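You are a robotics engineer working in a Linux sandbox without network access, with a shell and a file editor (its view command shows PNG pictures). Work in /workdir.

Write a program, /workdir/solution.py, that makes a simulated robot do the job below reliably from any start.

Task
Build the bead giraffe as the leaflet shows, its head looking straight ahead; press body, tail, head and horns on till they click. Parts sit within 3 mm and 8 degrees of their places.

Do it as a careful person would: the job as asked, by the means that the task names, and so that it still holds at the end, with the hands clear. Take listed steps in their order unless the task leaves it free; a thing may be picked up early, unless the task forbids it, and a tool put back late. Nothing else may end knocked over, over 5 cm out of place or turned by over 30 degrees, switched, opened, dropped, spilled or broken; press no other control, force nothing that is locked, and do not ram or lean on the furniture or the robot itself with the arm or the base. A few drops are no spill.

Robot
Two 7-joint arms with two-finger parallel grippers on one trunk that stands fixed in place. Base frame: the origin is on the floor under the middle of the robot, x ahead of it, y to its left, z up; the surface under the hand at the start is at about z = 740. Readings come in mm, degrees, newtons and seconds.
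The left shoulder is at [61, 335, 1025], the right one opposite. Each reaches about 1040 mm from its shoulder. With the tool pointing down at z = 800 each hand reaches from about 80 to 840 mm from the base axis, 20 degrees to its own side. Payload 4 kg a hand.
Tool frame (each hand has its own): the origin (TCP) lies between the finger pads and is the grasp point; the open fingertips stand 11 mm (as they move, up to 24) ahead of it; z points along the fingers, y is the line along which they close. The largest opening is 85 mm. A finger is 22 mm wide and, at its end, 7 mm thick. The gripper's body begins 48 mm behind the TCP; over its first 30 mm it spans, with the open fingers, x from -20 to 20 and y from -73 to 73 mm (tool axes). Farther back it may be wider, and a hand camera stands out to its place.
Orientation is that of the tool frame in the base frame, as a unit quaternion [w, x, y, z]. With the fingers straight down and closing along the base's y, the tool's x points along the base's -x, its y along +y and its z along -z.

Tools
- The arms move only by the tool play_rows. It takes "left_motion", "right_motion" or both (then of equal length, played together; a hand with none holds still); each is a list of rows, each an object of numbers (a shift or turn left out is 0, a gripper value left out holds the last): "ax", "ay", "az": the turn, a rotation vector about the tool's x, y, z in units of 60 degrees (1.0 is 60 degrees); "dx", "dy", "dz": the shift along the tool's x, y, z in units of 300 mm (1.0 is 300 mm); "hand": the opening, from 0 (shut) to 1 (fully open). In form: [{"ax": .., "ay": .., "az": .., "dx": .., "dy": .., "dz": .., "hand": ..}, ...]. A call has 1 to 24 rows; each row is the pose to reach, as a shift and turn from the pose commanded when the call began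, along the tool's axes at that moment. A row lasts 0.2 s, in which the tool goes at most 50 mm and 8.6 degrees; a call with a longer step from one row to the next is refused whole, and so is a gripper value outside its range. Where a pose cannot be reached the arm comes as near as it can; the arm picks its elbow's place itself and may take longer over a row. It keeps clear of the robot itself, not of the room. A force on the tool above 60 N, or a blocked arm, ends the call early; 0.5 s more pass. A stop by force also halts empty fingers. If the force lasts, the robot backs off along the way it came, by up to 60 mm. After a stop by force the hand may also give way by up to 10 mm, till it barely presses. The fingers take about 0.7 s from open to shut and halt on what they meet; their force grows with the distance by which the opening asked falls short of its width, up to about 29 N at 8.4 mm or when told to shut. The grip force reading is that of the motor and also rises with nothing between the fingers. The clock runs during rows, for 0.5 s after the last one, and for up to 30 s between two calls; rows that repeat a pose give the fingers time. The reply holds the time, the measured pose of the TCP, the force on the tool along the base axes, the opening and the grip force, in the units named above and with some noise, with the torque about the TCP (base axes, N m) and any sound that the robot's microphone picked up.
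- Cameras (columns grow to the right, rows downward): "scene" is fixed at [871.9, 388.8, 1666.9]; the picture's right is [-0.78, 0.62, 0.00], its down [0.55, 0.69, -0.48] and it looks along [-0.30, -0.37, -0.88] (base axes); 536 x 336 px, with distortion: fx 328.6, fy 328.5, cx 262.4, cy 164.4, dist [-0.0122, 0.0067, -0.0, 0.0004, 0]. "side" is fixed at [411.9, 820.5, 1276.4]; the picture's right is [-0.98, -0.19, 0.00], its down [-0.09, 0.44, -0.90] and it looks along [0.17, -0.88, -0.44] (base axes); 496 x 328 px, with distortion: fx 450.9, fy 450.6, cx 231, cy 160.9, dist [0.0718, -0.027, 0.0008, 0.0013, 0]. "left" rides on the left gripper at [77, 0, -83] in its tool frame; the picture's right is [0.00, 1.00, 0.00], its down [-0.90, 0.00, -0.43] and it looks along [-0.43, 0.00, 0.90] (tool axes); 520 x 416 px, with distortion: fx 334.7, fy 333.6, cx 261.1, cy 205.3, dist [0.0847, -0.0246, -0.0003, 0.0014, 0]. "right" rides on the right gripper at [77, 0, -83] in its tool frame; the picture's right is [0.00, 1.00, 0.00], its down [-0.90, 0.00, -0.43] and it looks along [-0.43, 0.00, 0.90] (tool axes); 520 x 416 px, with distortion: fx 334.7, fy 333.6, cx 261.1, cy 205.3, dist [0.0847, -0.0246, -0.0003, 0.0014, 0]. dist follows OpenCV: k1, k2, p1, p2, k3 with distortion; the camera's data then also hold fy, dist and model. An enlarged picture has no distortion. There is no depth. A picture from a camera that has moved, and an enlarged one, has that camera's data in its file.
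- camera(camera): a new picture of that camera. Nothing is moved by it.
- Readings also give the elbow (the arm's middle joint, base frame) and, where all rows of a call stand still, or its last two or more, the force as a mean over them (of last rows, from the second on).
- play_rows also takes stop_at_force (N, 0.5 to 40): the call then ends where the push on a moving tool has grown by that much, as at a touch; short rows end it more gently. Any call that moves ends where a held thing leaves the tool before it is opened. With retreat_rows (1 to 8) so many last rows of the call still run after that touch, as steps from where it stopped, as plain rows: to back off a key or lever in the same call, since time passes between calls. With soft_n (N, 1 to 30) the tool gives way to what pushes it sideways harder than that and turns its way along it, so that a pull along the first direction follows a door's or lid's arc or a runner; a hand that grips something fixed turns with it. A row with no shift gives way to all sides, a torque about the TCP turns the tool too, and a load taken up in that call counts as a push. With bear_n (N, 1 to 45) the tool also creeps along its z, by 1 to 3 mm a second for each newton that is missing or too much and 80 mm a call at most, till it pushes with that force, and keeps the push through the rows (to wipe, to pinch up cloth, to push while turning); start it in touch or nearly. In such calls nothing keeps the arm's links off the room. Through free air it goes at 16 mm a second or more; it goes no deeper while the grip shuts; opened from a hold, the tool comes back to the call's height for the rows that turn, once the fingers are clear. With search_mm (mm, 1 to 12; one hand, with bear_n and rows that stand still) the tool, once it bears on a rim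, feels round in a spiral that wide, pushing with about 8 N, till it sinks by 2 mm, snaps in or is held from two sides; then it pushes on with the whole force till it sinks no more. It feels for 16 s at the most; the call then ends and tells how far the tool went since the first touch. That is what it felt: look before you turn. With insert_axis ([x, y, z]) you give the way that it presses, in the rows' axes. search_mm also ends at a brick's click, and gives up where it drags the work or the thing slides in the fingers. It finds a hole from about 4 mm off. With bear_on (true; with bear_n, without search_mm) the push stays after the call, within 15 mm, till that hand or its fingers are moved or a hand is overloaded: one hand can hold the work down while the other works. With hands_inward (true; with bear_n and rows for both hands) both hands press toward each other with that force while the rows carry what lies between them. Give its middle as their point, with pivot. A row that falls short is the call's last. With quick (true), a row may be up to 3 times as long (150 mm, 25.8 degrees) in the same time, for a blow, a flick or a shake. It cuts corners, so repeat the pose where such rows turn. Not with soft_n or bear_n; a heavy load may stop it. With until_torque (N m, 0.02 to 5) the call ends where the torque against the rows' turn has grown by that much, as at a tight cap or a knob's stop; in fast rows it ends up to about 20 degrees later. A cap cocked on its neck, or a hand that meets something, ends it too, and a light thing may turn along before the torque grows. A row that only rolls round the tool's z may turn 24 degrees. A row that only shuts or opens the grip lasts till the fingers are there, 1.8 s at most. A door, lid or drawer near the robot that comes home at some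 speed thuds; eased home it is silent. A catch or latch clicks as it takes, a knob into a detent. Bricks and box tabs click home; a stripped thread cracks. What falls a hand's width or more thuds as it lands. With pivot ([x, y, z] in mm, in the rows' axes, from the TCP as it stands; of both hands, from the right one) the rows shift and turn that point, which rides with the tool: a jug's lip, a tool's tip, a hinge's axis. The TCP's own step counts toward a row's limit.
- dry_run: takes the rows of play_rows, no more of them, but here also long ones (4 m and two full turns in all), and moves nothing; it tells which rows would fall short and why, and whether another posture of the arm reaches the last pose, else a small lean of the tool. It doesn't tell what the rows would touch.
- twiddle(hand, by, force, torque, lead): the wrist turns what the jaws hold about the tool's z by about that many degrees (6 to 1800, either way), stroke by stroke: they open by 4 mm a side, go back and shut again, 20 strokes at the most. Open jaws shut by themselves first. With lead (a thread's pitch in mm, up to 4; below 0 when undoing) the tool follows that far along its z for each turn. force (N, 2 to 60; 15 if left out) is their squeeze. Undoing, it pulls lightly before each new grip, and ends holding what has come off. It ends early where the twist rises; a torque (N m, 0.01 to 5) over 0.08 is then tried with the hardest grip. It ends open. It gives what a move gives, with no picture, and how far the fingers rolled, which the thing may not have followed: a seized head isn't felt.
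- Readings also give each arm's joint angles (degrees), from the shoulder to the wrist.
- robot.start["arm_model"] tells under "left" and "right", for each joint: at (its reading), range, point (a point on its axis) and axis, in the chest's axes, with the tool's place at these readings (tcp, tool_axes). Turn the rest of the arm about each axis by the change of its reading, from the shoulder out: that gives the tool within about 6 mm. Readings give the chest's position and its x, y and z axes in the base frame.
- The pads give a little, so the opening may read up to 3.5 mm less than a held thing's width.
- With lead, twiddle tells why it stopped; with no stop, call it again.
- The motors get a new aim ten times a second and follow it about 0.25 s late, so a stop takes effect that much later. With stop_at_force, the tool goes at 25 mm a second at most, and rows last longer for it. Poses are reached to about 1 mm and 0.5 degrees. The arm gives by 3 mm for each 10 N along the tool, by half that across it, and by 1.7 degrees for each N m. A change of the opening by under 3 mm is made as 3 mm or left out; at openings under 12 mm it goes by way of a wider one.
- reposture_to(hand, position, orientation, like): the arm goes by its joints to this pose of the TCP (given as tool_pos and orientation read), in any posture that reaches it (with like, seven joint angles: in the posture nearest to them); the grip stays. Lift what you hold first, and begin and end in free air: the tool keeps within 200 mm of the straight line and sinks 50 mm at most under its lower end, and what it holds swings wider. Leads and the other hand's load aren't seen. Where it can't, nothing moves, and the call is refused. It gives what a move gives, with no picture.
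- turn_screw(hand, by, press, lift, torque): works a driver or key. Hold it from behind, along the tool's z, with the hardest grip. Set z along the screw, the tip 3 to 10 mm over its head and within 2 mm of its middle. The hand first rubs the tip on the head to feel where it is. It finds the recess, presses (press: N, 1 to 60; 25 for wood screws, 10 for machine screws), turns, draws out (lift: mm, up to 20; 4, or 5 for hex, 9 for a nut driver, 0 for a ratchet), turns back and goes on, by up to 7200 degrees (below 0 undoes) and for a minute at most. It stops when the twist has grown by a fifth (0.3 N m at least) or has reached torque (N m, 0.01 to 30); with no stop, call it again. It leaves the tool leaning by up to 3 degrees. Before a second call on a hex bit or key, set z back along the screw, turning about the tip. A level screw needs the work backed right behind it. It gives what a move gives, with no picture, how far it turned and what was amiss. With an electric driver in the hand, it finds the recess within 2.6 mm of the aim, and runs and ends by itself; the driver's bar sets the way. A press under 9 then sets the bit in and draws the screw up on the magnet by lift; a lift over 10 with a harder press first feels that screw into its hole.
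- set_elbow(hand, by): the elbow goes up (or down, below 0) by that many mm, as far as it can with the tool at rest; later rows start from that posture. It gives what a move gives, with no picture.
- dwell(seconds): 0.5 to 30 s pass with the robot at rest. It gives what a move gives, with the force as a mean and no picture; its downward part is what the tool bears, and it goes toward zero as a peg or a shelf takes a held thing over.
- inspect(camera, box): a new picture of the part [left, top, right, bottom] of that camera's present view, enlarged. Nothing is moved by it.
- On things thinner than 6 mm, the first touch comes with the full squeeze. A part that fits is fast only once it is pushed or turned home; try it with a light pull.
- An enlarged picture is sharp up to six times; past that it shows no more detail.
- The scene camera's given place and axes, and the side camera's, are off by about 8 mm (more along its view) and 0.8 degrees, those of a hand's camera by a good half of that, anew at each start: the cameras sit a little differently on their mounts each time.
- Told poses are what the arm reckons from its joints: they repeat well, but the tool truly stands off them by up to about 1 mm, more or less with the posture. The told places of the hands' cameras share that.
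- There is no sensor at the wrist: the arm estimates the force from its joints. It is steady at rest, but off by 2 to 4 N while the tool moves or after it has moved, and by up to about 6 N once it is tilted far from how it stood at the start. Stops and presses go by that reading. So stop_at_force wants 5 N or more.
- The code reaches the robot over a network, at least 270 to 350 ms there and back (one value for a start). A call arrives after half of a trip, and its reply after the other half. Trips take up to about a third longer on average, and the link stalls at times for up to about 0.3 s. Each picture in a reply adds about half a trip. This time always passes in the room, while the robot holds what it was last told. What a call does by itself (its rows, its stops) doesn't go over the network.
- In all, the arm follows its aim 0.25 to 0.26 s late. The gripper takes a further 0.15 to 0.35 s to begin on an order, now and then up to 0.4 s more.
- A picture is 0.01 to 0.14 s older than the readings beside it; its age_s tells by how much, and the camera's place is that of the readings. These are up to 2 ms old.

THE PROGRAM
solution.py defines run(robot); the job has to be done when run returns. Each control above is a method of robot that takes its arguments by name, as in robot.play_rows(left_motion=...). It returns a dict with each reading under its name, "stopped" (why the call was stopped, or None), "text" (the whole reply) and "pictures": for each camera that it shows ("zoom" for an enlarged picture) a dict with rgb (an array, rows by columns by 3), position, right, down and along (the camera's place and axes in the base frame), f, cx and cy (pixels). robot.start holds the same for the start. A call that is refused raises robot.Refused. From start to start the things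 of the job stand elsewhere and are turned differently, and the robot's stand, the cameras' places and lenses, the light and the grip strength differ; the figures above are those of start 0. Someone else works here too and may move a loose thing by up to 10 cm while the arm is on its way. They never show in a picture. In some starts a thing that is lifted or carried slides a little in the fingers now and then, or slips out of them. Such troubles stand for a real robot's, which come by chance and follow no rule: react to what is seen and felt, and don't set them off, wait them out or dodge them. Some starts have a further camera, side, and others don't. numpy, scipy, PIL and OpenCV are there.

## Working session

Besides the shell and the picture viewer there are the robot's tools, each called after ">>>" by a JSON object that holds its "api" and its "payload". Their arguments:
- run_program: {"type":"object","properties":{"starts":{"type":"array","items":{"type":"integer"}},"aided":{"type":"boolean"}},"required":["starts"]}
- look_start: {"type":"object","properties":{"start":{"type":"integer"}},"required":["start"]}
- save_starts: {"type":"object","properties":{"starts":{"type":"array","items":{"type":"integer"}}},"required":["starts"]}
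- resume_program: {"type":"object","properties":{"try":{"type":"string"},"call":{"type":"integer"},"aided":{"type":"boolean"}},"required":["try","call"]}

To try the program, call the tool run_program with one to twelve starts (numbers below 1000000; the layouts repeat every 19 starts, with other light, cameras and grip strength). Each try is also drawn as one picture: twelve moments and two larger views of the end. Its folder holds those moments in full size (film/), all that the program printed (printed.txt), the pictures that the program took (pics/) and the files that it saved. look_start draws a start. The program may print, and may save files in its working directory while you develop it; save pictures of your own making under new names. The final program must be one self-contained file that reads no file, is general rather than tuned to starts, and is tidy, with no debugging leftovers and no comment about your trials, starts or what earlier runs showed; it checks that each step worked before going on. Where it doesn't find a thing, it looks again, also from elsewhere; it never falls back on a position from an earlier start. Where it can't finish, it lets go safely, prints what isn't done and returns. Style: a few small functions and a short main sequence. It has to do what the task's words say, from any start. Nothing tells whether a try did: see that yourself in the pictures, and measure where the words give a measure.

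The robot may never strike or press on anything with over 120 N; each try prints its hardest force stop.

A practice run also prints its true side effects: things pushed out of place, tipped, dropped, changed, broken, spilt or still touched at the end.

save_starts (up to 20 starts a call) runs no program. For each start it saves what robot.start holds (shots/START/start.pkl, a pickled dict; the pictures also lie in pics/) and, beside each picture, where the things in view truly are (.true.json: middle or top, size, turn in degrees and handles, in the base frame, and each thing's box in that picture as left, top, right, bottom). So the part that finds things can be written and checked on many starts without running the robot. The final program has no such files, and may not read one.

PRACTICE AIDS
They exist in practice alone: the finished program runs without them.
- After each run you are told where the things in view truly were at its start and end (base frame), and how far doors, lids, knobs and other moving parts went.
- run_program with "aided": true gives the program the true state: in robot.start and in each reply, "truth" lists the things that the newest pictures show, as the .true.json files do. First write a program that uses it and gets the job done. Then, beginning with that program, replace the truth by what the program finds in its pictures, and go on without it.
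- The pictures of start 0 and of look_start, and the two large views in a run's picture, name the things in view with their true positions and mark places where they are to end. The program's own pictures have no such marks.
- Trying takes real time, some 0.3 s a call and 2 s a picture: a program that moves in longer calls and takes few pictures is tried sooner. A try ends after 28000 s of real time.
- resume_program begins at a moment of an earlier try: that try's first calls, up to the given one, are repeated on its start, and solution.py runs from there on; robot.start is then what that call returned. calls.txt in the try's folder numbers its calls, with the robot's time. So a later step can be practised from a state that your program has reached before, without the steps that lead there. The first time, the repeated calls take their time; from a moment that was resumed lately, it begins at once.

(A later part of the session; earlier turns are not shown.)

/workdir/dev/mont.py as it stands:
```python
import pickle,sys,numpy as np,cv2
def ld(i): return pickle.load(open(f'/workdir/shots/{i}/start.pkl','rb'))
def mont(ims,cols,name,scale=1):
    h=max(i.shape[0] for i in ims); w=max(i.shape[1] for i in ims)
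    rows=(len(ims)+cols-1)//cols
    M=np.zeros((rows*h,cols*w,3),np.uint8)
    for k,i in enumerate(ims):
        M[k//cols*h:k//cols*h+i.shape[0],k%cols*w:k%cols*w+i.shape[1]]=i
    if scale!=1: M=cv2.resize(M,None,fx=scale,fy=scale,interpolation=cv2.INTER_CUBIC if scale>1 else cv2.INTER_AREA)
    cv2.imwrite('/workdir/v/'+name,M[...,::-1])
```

View /workdir/v/scene0.png

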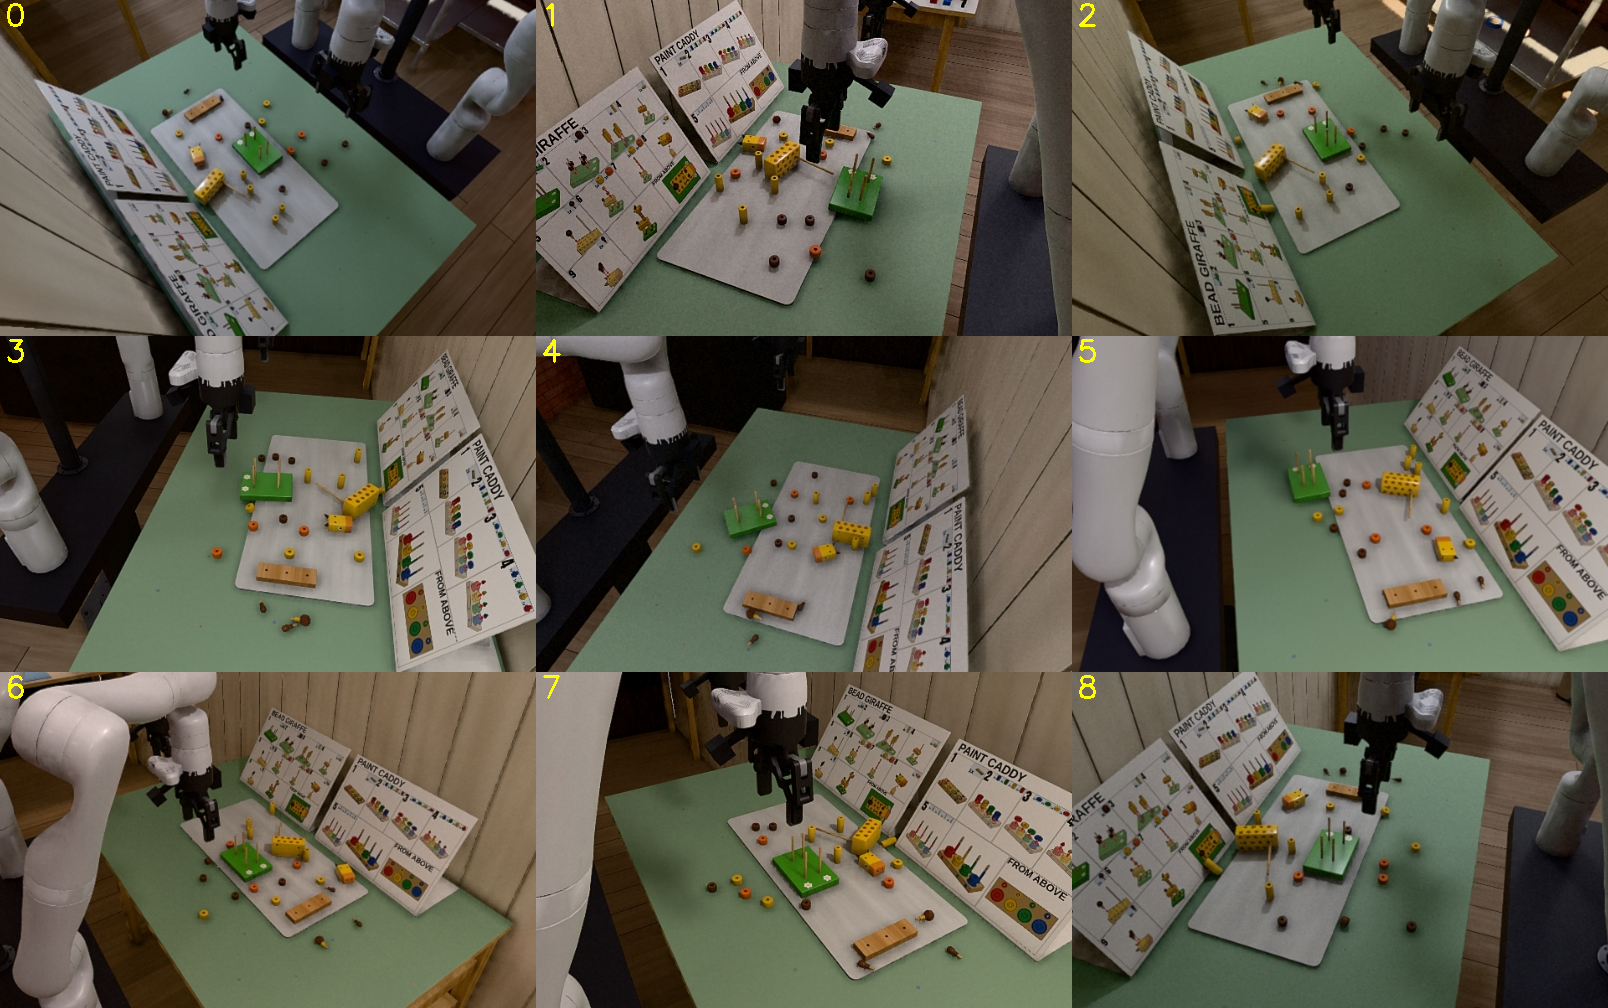

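View /workdir/v/scene1.png

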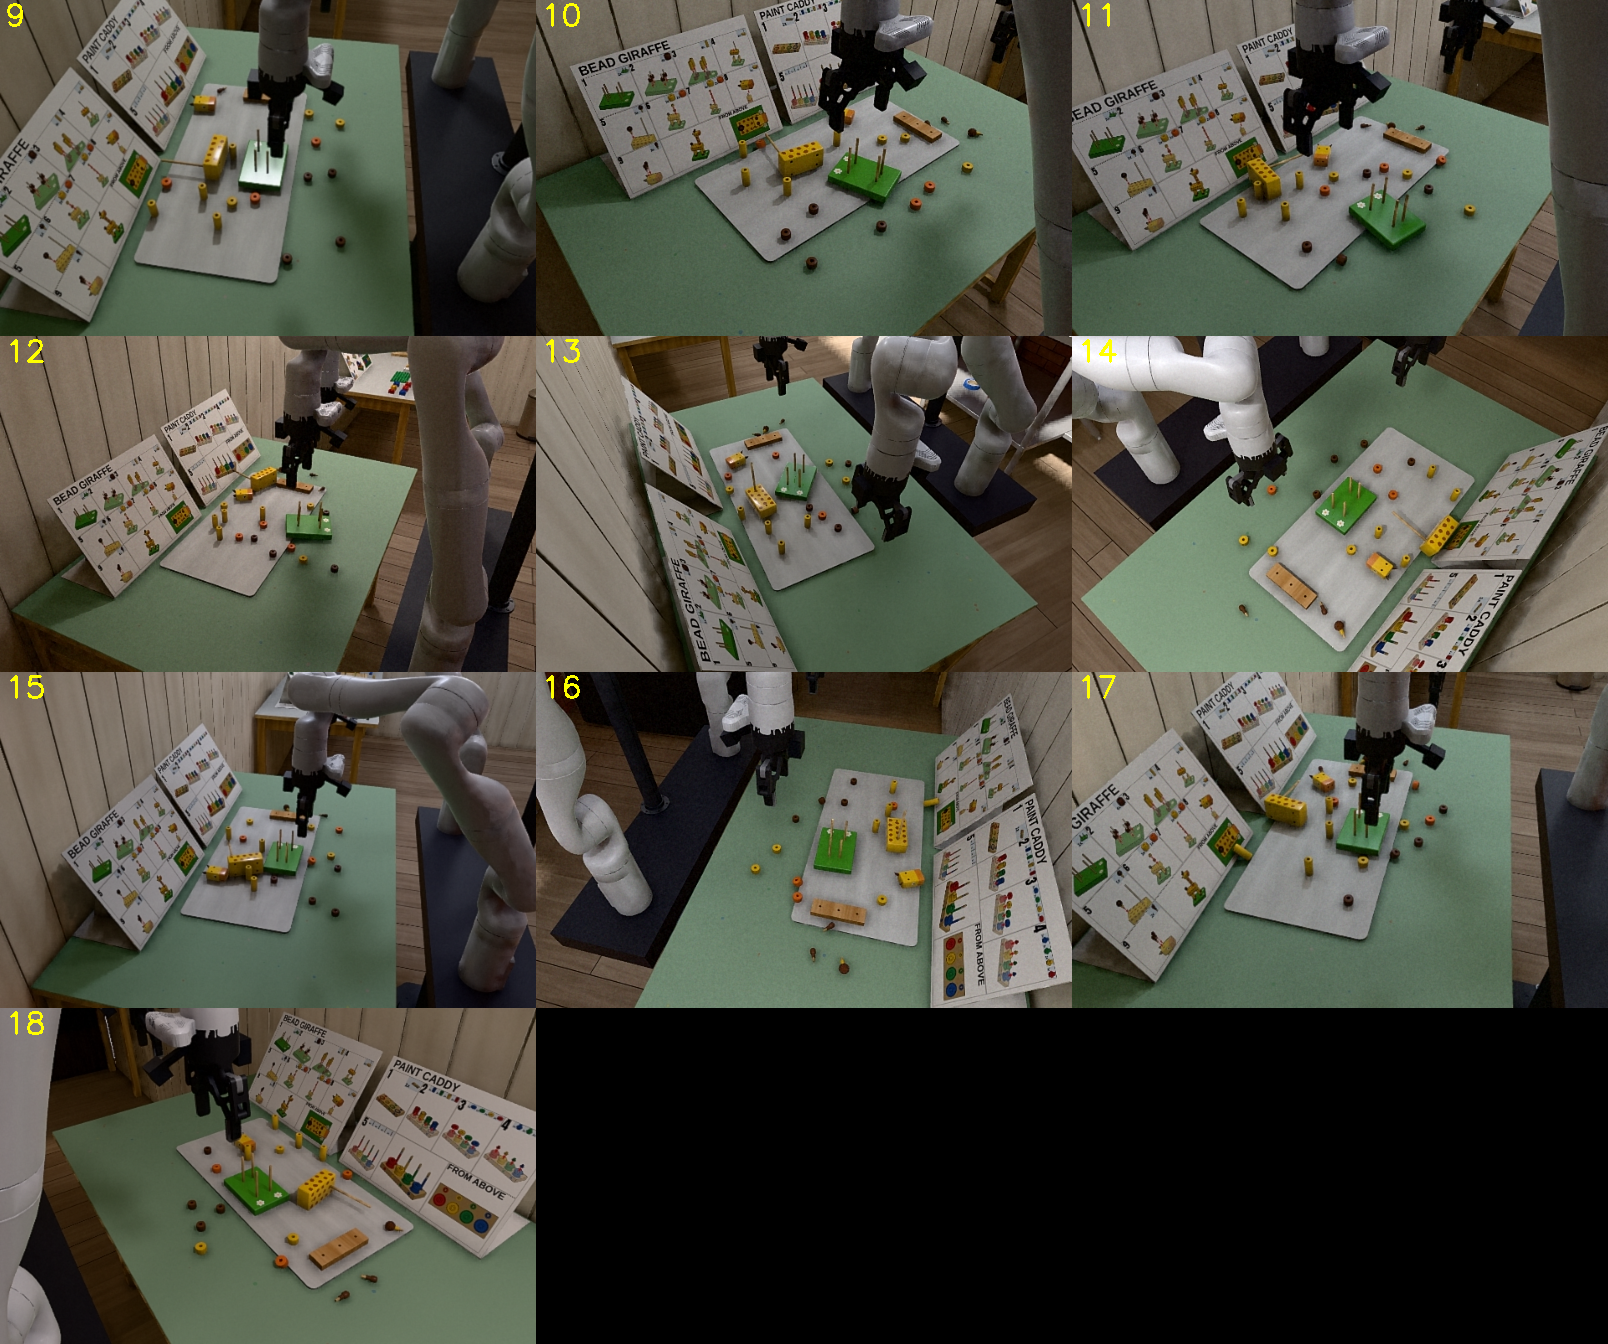

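```bash
cd /workdir; cat > solution.py <<'E'
import numpy as np, os, time
from scipy.spatial.transform import Rotation as Rot
def pose(r,h):
    q=r[h+'_orientation']
    return np.array(r[h+'_tool_pos'],float), Rot.from_quat([q[1],q[2],q[3],q[0]]).as_matrix()
DOWN=np.diag([-1.,1,-1])
def move(robot,r,h,p,R,**kw):
    p0,R0=pose(r,h)
    d=R0.T@(np.array(p)-p0); a=Rot.from_matrix(R0.T@R).as_rotvec(degrees=True)
    n=int(max(np.linalg.norm(d)/45,np.linalg.norm(a)/8,1))+1
    rows=[dict(zip(('dx','dy','dz','ax','ay','az'),map(float,[*(d*k/n/300),*(a*k/n/60)]))) for k in range(1,n+1)]
    return robot.play_rows(**{h+'_motion':rows},**kw)
def run(robot):
    print(os.getcwd(), os.listdir('.'), os.path.exists('/workdir/dev'), os.cpu_count())
    print([a for a in dir(robot) if not a.startswith('_')])
    r=robot.start
    print(r.get('truth'))
    t=time.time()
    R=Rot.from_euler('y',-25,degrees=True).as_matrix()@DOWN
    r=move(robot,r,'left',[620,200,1030],R)
    print(r['text'], list(r['pictures']), time.time()-t)
    r2=robot.camera(camera='left'); print(r2['text'], time.time()-t)
    for box in ([0,0,260,208],[260,0,520,208],[0,208,260,416],[260,208,520,416],[130,104,390,312]):
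        z=robot.inspect(camera='left',box=box); print(z['text'],{k:(v if k!='rgb' else v.shape) for k,v in z['pictures']['zoom'].items()}, time.time()-t)
    print(z.get('truth'))
E
```

```text
(no output)
```

>>> {"api": "run_program", "payload": {"starts": [0], "aided": true}}

```text
start 0: the program ran to its end; ended at 5 s after 7 calls; force stops 0; side effects: none; picture: runs/002_start0/film.png
truly, at the start (base frame, mm): giraffe base middle [535.0, -45.0, 793.0], turned -90.0 degrees; hoof bead middle [395.0, 123.0, 748.0], turned 171.0 degrees; leg bead middle [627.0, 2.0, 768.0], turned 114.0 degrees; hoof bead middle [495.0, -144.0, 754.0], turned -121.0 degrees; leg bead middle [641.0, 53.0, 768.0], turned -108.0 degrees; hoof bead middle [292.0, 116.0, 748.0], turned 31.0 degrees; leg bead middle [609.0, 158.0, 768.0], turned 62.0 degrees; hoof bead middle [561.0, 106.0, 754.0], turned 99.0 degrees; leg bead middle [646.0, 171.0, 768.0], turned 0.0 degrees; neck bead middle [379.0, -2.0, 748.0], turned 77.0 degrees; neck bead middle [384.0, -176.0, 748.0], turned 68.0 degrees; neck bead middle [450.0, 21.0, 751.0], turned -37.0 degrees; neck bead middle [446.0, -127.0, 748.0], turned 168.0 degrees; neck bead middle [598.0, -168.0, 754.0], turned 118.0 degrees; neck bead middle [691.0, -263.0, 754.0], turned 69.0 degrees; giraffe body middle [713.0, 21.0, 773.0], turned -166.0 degrees
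truly, at the end (base frame, mm): giraffe base middle [535.0, -45.0, 793.0], turned -90.0 degrees; hoof bead middle [395.0, 123.0, 748.0], turned 171.0 degrees; leg bead middle [627.0, 2.0, 768.0], turned 114.0 degrees; hoof bead middle [495.0, -144.0, 754.0], turned -121.0 degrees; leg bead middle [641.0, 53.0, 768.0], turned -108.0 degrees; hoof bead middle [292.0, 116.0, 748.0], turned 31.0 degrees; leg bead middle [609.0, 158.0, 768.0], turned 62.0 degrees; hoof bead middle [561.0, 106.0, 754.0], turned 99.0 degrees; leg bead middle [646.0, 171.0, 768.0], turned 0.0 degrees; neck bead middle [379.0, -2.0, 748.0], turned 77.0 degrees; neck bead middle [384.0, -176.0, 748.0], turned 68.0 degrees; neck bead middle [450.0, 21.0, 751.0], turned -37.0 degrees; neck bead middle [446.0, -127.0, 748.0], turned 168.0 degrees; neck bead middle [598.0, -168.0, 754.0], turned 118.0 degrees; neck bead middle [691.0, -263.0, 754.0], turned 69.0 degrees; giraffe body middle [713.0, 21.0, 773.0], turned -166.0 degrees
'position': array([ 515. ,  201.3, 1072.6]), 'right': array([ 8.0e-04,  1.0e+00, -2.8e-03]), 'down': array([0.6347, 0.0015, 0.7728]), 'along': array([ 0.7728, -0.0024, -0.6347]), 'f': 674.6, 'cx': 262.4, 'cy': 203.1, 'age_s': 0.045, 'rgb': (417, 520, 3)} 3.895297050476074
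[{'name': 'giraffe base', 'centre': [535.0, -45.0, 793.0], 'size': [140.0, 100.0, 94.0], 'yaw': -90.0, 'tilt': 0, 'foot_top_z': [746.0, 840.0]}, {'name': 'hoof bead', 'centre': [395.0, 123.0, 748.0], 'size': [21.0, 21.0, 16.0], 'yaw': 171.0, 'tilt': 0, 'foot_top_z': [740.0, 756.0]}, {'name': 'leg bead', 'centre': [627.0, 2.0, 768.0], 'size': [18.0, 18.0, 45.0], 'yaw': 114.0, 'tilt': 0, 'foot_top_z': [746.0, 791.0]}, {'name': 'hoof bead', 'centre': [495.0, -144.0, 754.0], 'size': [21.0, 21.0, 16.0], 'yaw': -121.0, 'tilt': 0, 'foot_top_z': [746.0, 762.0]}, {'name': 'leg bead', 'centre': [641.0, 53.0, 768.0], 'size': [18.0, 18.0, 45.0], 'yaw': -108.0, 'tilt': 0, 'foot_top_z': [746.0, 791.0]}, {'name': 'hoof bead', 'centre': [292.0, 116.0, 748.0], 'size': [21.0, 21.0, 16.0], 'yaw': 31.0, 'tilt': 0, 'foot_top_z': [740.0, 756.0]}, {'name': 'leg bead', 'centre': [609.0, 158.0, 768.0], 'size': [18.0, 18.0, 45.0], 'yaw': 62.0, 'tilt': 0, 'foot_top_z': [746.0, 791.0]}, {'name': 'hoof bead', 'centre': [561.0, 106.0, 754.0], 'size': [21.0, 21.0, 16.0], 'yaw': 99.0, 'tilt': 0, 'foot_top_z': [746.0, 762.0]}, {'name': 'leg bead', 'centre': [646.0, 171.0, 768.0], 'size': [18.0, 18.0, 45.0], 'yaw': 0.0, 'tilt': 0, 'foot_top_z': [746.0, 791.0]}, {'name': 'neck bead', 'centre': [379.0, -2.0, 748.0], 'size': [24.0, 24.0, 16.0], 'yaw': 77.0, 'tilt': 0, 'foot_top_z': [740.0, 756.0]}, {'name': 'neck bead', 'centre': [384.0, -176.0, 748.0], 'size': [24.0, 24.0, 16.0], 'yaw': 68.0, 'tilt': 0, 'foot_top_z': [740.0, 756.0]}, {'name': 'neck bead', 'centre': [450.0, 21.0, 751.0], 'size': [24.0, 24.0, 16.0], 'yaw': -37.0, 'tilt': 23, 'foot_top_z': [737.0, 765.0]}, {'name': 'neck bead', 'centre': [446.0, -127.0, 748.0], 'size': [24.0, 24.0, 16.0], 'yaw': 168.0, 'tilt': 0, 'foot_top_z': [740.0, 756.0]},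 {'name': 'neck bead', 'centre': [598.0, -168.0, 754.0], 'size': [24.0, 24.0, 16.0], 'yaw': 118.0, 'tilt': 0, 'foot_top_z': [746.0, 762.0]}, {'name': 'neck bead', 'centre': [691.0, -263.0, 754.0], 'size': [24.0, 24.0, 16.0], 'yaw': 69.0, 'tilt': 0, 'foot_top_z': [746.0, 762.0]}, {'name': 'giraffe body', 'centre': [713.0, 21.0, 773.0], 'size': [102.0, 54.0, 145.0], 'yaw': -166.0, 'tilt': 90, 'foot_top_z': [746.0, 800.0]}]
```

```bash
cd /workdir; ls -R runs | head -60; cat runs/002_start0/calls.txt; cut -c1-700 runs/002_start0/printed.txt | head -90
```

```text
runs:
002_start0

runs/002_start0:
calls.txt
film
film.png
pics
printed.txt
solution.py

runs/002_start0/film:
00_0s.png
01_0s.png
02_0s.png
03_0s.png
04_0s.png
05_0s.png
06_5s.png
07_5s.png
08_5s.png
09_5s.png
10_5s.png
11_5s.png

runs/002_start0/pics:
000_left.json
000_left.png
000_right.json
000_right.png
000_scene.json
000_scene.png
000_side.json
000_side.png
002_left.json
002_left.png
003_zoom.json
003_zoom.png
004_zoom.json
004_zoom.png
005_zoom.json
005_zoom.png
006_zoom.json
006_zoom.png
007_zoom.json
007_zoom.png
1 1.7 s play_rows
2 2.0 s camera
3 2.6 s inspect
4 3.1 s inspect
5 3.6 s inspect
6 4.1 s inspect
7 4.6 s inspect
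/workdir/runs/002_start0 ['.link', 'solution.py', 'printed.txt', 'pics'] True 2
['Refused', 'start']
[{'name': 'giraffe base', 'centre': [535.0, -45.0, 793.0], 'size': [140.0, 100.0, 94.0], 'yaw': -90.0, 'tilt': 0, 'foot_top_z': [746.0, 840.0]}, {'name': 'hoof bead', 'centre': [395.0, 123.0, 748.0], 'size': [21.0, 21.0, 16.0], 'yaw': 171.0, 'tilt': 0, 'foot_top_z': [740.0, 756.0]}, {'name': 'leg bead', 'centre': [627.0, 2.0, 768.0], 'size': [18.0, 18.0, 45.0], 'yaw': 114.0, 'tilt': 0, 'foot_top_z': [746.0, 791.0]}, {'name': 'hoof bead', 'centre': [495.0, -144.0, 754.0], 'size': [21.0, 21.0, 16.0], 'yaw': -121.0, 'tilt': 0, 'foot_top_z': [746.0, 762.0]}, {'name': 'leg bead', 'centre': [641.0, 53.0, 768.0], 'size': [18.0, 18.0, 45.0], 'yaw': -108.0, 'tilt': 0, 'foot_top_z': [746.0, 791.0]}, {
time: 1.7
left_tool_pos: [619.9, 199.6, 1029.7]
left_orientation: [0.214, 0.001, 0.977, -0.001]
left_contact_force: [0.6, 1.8, 1.1]
left_moment: [-0.25, 0.2, -0.15]
left_opening: 85.2
left_grip_force: 0.1
left_joint angles: [0.6, 23.4, -23.5, 87.5, 23.2, 49.3, 147.7]
left_elbow: [225.1, 334.0, 1412.0]
right_tool_pos: [500.4, -210.4, 1011.3]
right_orientation: [-0.001, 0.0, 1.0, 0.0]
right_contact_force: [-0.1, 0.1, -0.2]
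right_moment: [-0.01, 0.03, 0.01]
right_opening: 85.2
right_grip_force: 0.1
right_joint angles: [-18.7, 32.0, -55.8, 84.3, 26.6, 77.8, 141.3]
right_elbow: [264.0, -407.8, 1384.9]
left joints allow a turn about the tool's z of: [50.0, -360.0]
chest position: [0.0, -0.0, 1024.7]
chest axes: [[1.0, 0.0001, 0.0], [-0.0001, 1.0, 0.0], [0.0, 0.0, 1.0]] [] 0.8340315818786621
taken 1.4342920780181885
2.05 times; it has an f, cx and cy of its own {'position': array([ 515. ,  201.3, 1072.7]), 'right': array([ 8.0e-04,  1.0e+00, -2.8e-03]), 'down': array([0.6344, 0.0016, 0.7729]), 'along': array([ 0.7729, -0.0024, -0.6344]), 'f': 687.5, 'cx': 519.7, 'cy': 411.6, 'age_s': 0.036, 'rgb': (417, 520, 3)} 1.9786953926086426
2.05 times; it has an f, cx and cy of its own {'position': array([ 515. ,  201.2, 1072.6]), 'right': array([ 8.0e-04,  1.0e+00, -2.8e-03]), 'down': array([0.6345, 0.0015, 0.7729]), 'along': array([ 0.7729, -0.0024, -0.6345]), 'f': 687.5, 'cx': 6.2, 'cy': 411.6, 'age_s': 0.037, 'rgb': (417, 520, 3)} 2.4620580673217773
2.06 times; it has an f, cx and cy of its own {'position': array([ 515. ,  201.2, 1072.6]), 'right': array([ 8.0e-04,  1.0e+00, -2.8e-03]), 'down': array([0.6347, 0.0015, 0.7727]), 'along': array([ 0.7727, -0.0024, -0.6347]), 'f': 688.0, 'cx': 519.8, 'cy': -5.5, 'age_s': 0.034, 'rgb': (417, 520, 3)} 2.95414400100708
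2.06 times; it has an f, cx and cy of its own {'position': array([ 515. ,  201.3, 1072.6]), 'right': array([ 8.0e-04,  1.0e+00, -2.8e-03]), 'down': array([0.6347, 0.0015, 0.7727]), 'along': array([ 0.7727, -0.0024, -0.6347]), 'f': 688.0, 'cx': 5.9, 'cy': -5.5, 'age_s': 0.035, 'rgb': (417, 520, 3)} 3.4252235889434814
2.02 times; it has an f, cx and cy of its own {'position': array([ 515. ,  201.3, 1072.6]), 'right': array([ 8.0e-04,  1.0e+00, -2.8e-03]), 'down': array([0.6347, 0.0015, 0.7728]), 'along': array([ 0.7728, -0.0024, -0.6347]), 'f': 674.6, 'cx': 262.4, 'cy': 203.1, 'age_s': 0.045, 'rgb': (417, 520, 3)} 3.895297050476074
[{'name': 'giraffe base', 'centre': [535.0, -45.0, 793.0], 'size': [140.0, 100.0, 94.0], 'yaw': -90.0, 'tilt': 0, 'foot_top_z': [746.0, 840.0]}, {'name': 'hoof bead', 'centre': [395.0, 123.0, 748.0], 'size': [21.0, 21.0, 16.0], 'yaw': 171.0, 'tilt': 0, 'foot_top_z': [740.0, 756.0]}, {'name': 'leg bead', 'centre': [627.0, 2.0, 768.0], 'size': [18.0, 18.0, 45.0], 'yaw': 114.0, 'tilt': 0, 'foot_top_z': [746.0, 791.0]}, {'name': 'hoof bead', 'centre': [495.0, -144.0, 754.0], 'size': [21.0, 21.0, 16.0], 'yaw': -121.0, 'tilt': 0, 'foot_top_z': [746.0, 762.0]}, {'name': 'leg bead', 'centre': [641.0, 53.0, 768.0], 'size': [18.0, 18.0, 45.0], 'yaw': -108.0, 'tilt': 0, 'foot_top_z': [746.0, 791.0]}, {
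```

View /workdir/runs/002_start0/film.png

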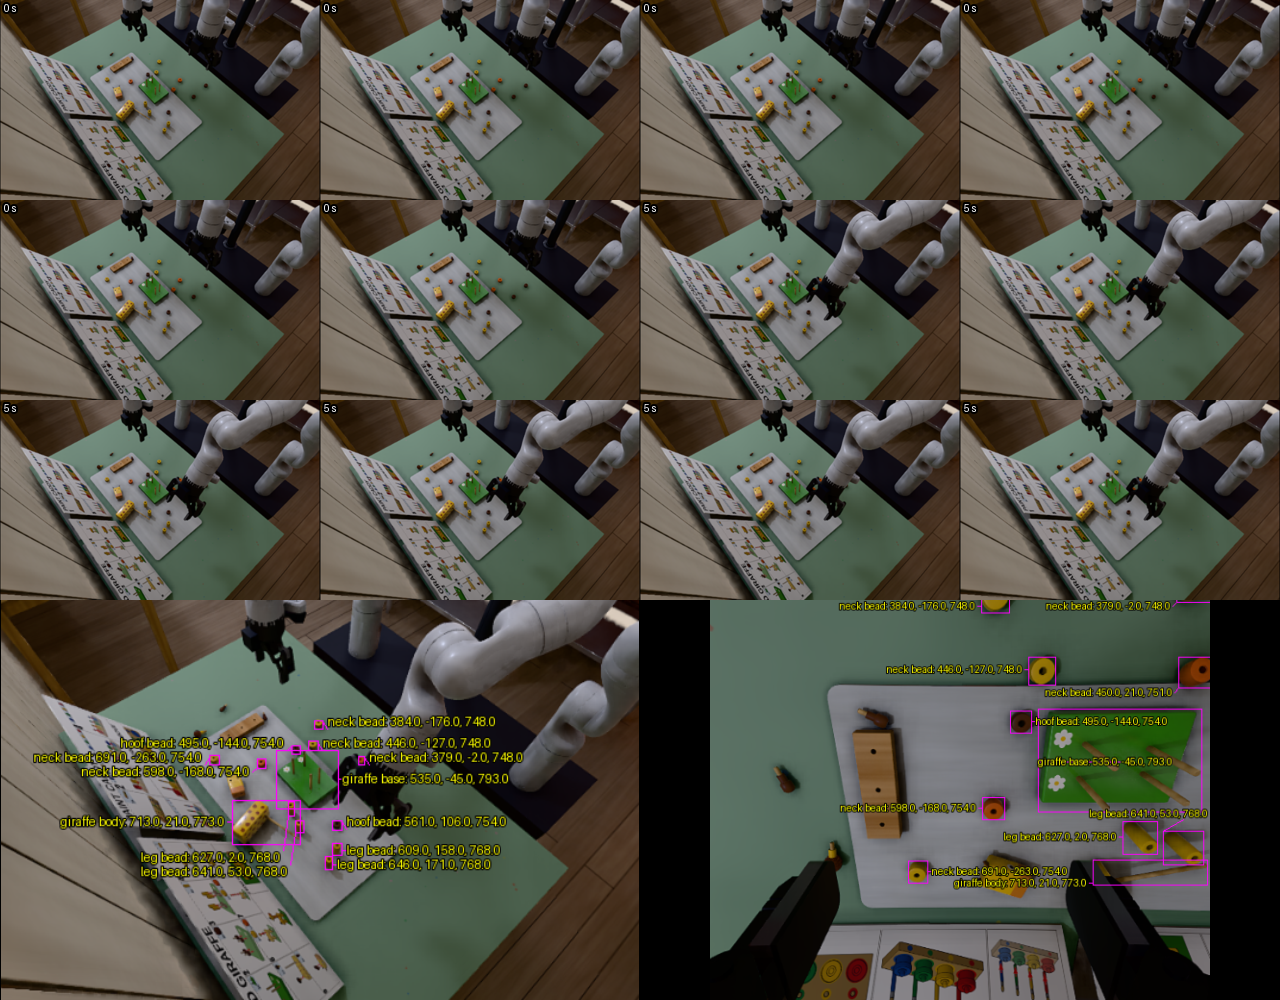

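```bash
cd /workdir; python3 -c "
import sys; sys.path.insert(0,'dev')
from mont import *
ims=[cv2.imread(f'runs/002_start0/pics/{n}.png')[::-1,::-1,::-1] for n in ['006_zoom','005_zoom','002_left','004_zoom','003_zoom','007_zoom']]
mont(ims,3,'a.png')"
```

```text
(no output)
```

View /workdir/v/a.png

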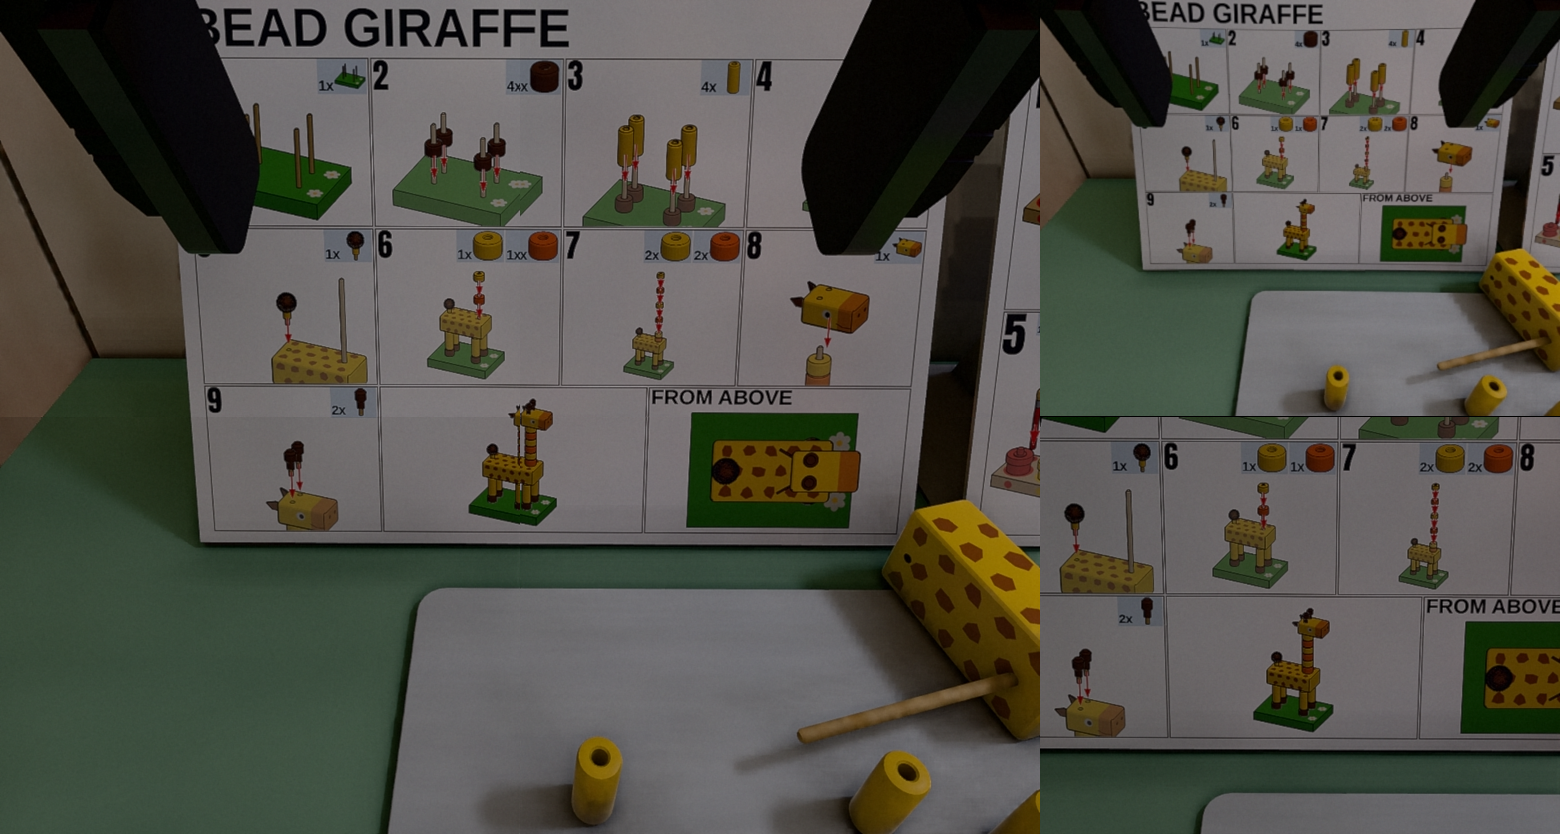

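```bash
cd /workdir; cat > dev/lib0.py <<'E'
import numpy as np, os, time, pickle
from scipy.spatial.transform import Rotation as Rot
def pose(r,h):
    q=r[h+'_orientation']
    return np.array(r[h+'_tool_pos'],float), Rot.from_quat([q[1],q[2],q[3],q[0]]).as_matrix()
DOWN=np.diag([-1.,1,-1])
def rot(ax,d): return Rot.from_euler(ax,d,degrees=True).as_matrix()
def move(robot,r,h,p,R,hand=None,**kw):
    p0,R0=pose(r,h)
    d=R0.T@(np.array(p)-p0); a=Rot.from_matrix(R0.T@R).as_rotvec(degrees=True)
    n=int(max(np.linalg.norm(d)/45,np.linalg.norm(a)/8,1))+1
    rows=[dict(zip(('dx','dy','dz','ax','ay','az'),map(float,[*(d*k/n/300),*(a*k/n/60)]))) for k in range(1,n+1)]
    if hand is not None:
        for w in rows: w['hand']=hand
    r=robot.play_rows(**{h+'_motion':rows},**kw)
    if r['stopped']: print('STOP',r['stopped'])
    return r
def proj(c,P):
    d=np.array(P,float)-c['position']; z=d@c['along']
    return np.array([c['cx']+c['f']*(d@c['right'])/z, c['cy']+c['f']*(d@c['down'])/z]),z
def zoom(robot,h,c,P,size):
    (u,v),z=proj(c,P); s=c['f']*size/z/2
    return robot.inspect(camera=h,box=[float(max(0,u-s*1.25)),float(max(0,v-s)),float(min(520,u+s*1.25)),float(min(416,v+s))])
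E
cat > solution.py <<'E'
import sys; sys.path.insert(0,'/workdir/dev')
from lib0 import *
def run(robot):
    r=robot.start
    R=rot('y',-25)@DOWN
    r=move(robot,r,'left',[620,200,1060],R)
    for cx,cy in [(330,340),(260,340),(190,340),(330,260),(260,260),(190,260),(165,180),(260,180),(350,180)]:
        pass
    r=move(robot,r,'left',[620,200,1100],rot('y',-30)@DOWN)
    robot.camera(camera='left')
    for y in (265,195,125):
        for x in (370,295,220,145):
            robot.inspect(camera='left',box=[x-50,y-40,x+50,y+40])
    r=move(robot,r,'left',[450,300,1100],DOWN)
    # parts
    for P,size in [([535,-45,780],170),([735,25,773],150),([690,-135,760],80),([565,-305,755],150),([500,-330,750],50),([575,-420,745],50),([670,-375,750],60)]:
        P=np.array(P,float)
        r=move(robot,r,'right',P+[-20,0,150],DOWN)
        c=robot.camera(camera='right')['pictures']['right']
        zoom(robot,'right',c,P,size)
E
```

```text
(no output)
```

>>> {"api": "run_program", "payload": {"starts": [0], "aided": true}}

```text
start 0: the program ran to its end; ended at 34 s after 37 calls; force stops 0; side effects: none; picture: runs/003_start0/film.png
truly, at the start (base frame, mm): giraffe base middle [535.0, -45.0, 793.0], turned -90.0 degrees; hoof bead middle [395.0, 123.0, 748.0], turned 171.0 degrees; leg bead middle [627.0, 2.0, 768.0], turned 114.0 degrees; hoof bead middle [495.0, -144.0, 754.0], turned -121.0 degrees; leg bead middle [641.0, 53.0, 768.0], turned -108.0 degrees; hoof bead middle [292.0, 116.0, 748.0], turned 31.0 degrees; leg bead middle [609.0, 158.0, 768.0], turned 62.0 degrees; hoof bead middle [561.0, 106.0, 754.0], turned 99.0 degrees; leg bead middle [646.0, 171.0, 768.0], turned 0.0 degrees; neck bead middle [379.0, -2.0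, 748.0], turned 77.0 degrees; neck bead middle [384.0, -176.0, 748.0], turned 68.0 degrees; neck bead middle [450.0, 21.0, 751.0], turned -37.0 degrees; neck bead middle [446.0, -127.0, 748.0], turned 168.0 degrees; neck bead middle [598.0, -168.0, 754.0], turned 118.0 degrees; neck bead middle [691.0, -263.0, 754.0], turned 69.0 degrees; giraffe body middle [713.0, 21.0, 773.0], turned -166.0 degrees
truly, at the end (base frame, mm): giraffe base middle [535.0, -45.0, 793.0], turned -90.0 degrees; hoof bead middle [395.0, 123.0, 748.0], turned 171.0 degrees; leg bead middle [627.0, 2.0, 768.0], turned 114.0 degrees; hoof bead middle [495.0, -144.0, 754.0], turned -121.0 degrees; leg bead middle [641.0, 53.0, 768.0], turned -108.0 degrees; hoof bead middle [292.0, 116.0, 748.0], turned 31.0 degrees; leg bead middle [609.0, 158.0, 768.0], turned 62.0 degrees; hoof bead middle [561.0, 106.0, 754.0], turned 99.0 degrees; leg bead middle [646.0, 171.0, 768.0], turned 0.0 degrees; neck bead middle [379.0, -2.0, 748.0], turned 77.0 degrees; neck bead middle [384.0, -176.0, 748.0], turned 68.0 degrees; neck bead middle [450.0, 21.0, 751.0], turned -37.0 degrees; neck bead middle [446.0, -127.0, 748.0], turned 168.0 degrees; neck bead middle [598.0, -168.0, 754.0], turned 118.0 degrees; neck bead middle [691.0, -263.0, 754.0], turned 69.0 degrees; giraffe body middle [713.0, 21.0, 773.0], turned -166.0 degrees
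```

```bash
cd /workdir; cat runs/003*/printed.txt; cat > dev/m.py <<'E'
import sys,glob; sys.path.insert(0,'/workdir/dev')
from mont import *
# usage: m.py out cols gain flip files...
out,cols,gain,flip=sys.argv[1],int(sys.argv[2]),float(sys.argv[3]),int(sys.argv[4])
ims=[]
for f in sys.argv[5:]:
    im=cv2.imread(f)[...,::-1]
    if flip: im=im[::-1,::-1]
    im=np.clip(im*gain,0,255).astype(np.uint8).copy()
    cv2.putText(im,f.split('/')[-1][:-4],(3,14),0,.5,(0,255,255),1); ims.append(im)
mont(ims,cols,out)
E
ls runs/003*/pics/*.png; python3 dev/m.py a.png 4 1.8 1 $(ls runs/003*/pics/*zoom.png | head -12);  python3 dev/m.py b.png 4 1.5 1 $(ls runs/003*/pics/*.png | tail -14)
```

```text
runs/003_start0/pics/000_left.png
runs/003_start0/pics/000_right.png
runs/003_start0/pics/000_scene.png
runs/003_start0/pics/000_side.png
runs/003_start0/pics/003_left.png
runs/003_start0/pics/004_zoom.png
runs/003_start0/pics/005_zoom.png
runs/003_start0/pics/006_zoom.png
runs/003_start0/pics/007_zoom.png
runs/003_start0/pics/009_zoom.png
runs/003_start0/pics/010_zoom.png
runs/003_start0/pics/011_zoom.png
runs/003_start0/pics/012_zoom.png
runs/003_start0/pics/013_zoom.png
runs/003_start0/pics/014_zoom.png
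runs/003_start0/pics/015_zoom.png
runs/003_start0/pics/016_zoom.png
runs/003_start0/pics/020_right.png
runs/003_start0/pics/021_zoom.png
runs/003_start0/pics/024_right.png
runs/003_start0/pics/025_zoom.png
runs/003_start0/pics/027_right.png
runs/003_start0/pics/028_zoom.png
runs/003_start0/pics/031_right.png
runs/003_start0/pics/032_zoom.png
runs/003_start0/pics/034_right.png
runs/003_start0/pics/035_zoom.png
runs/003_start0/pics/038_right.png
runs/003_start0/pics/039_zoom.png
runs/003_start0/pics/041_right.png
runs/003_start0/pics/042_zoom.png
```

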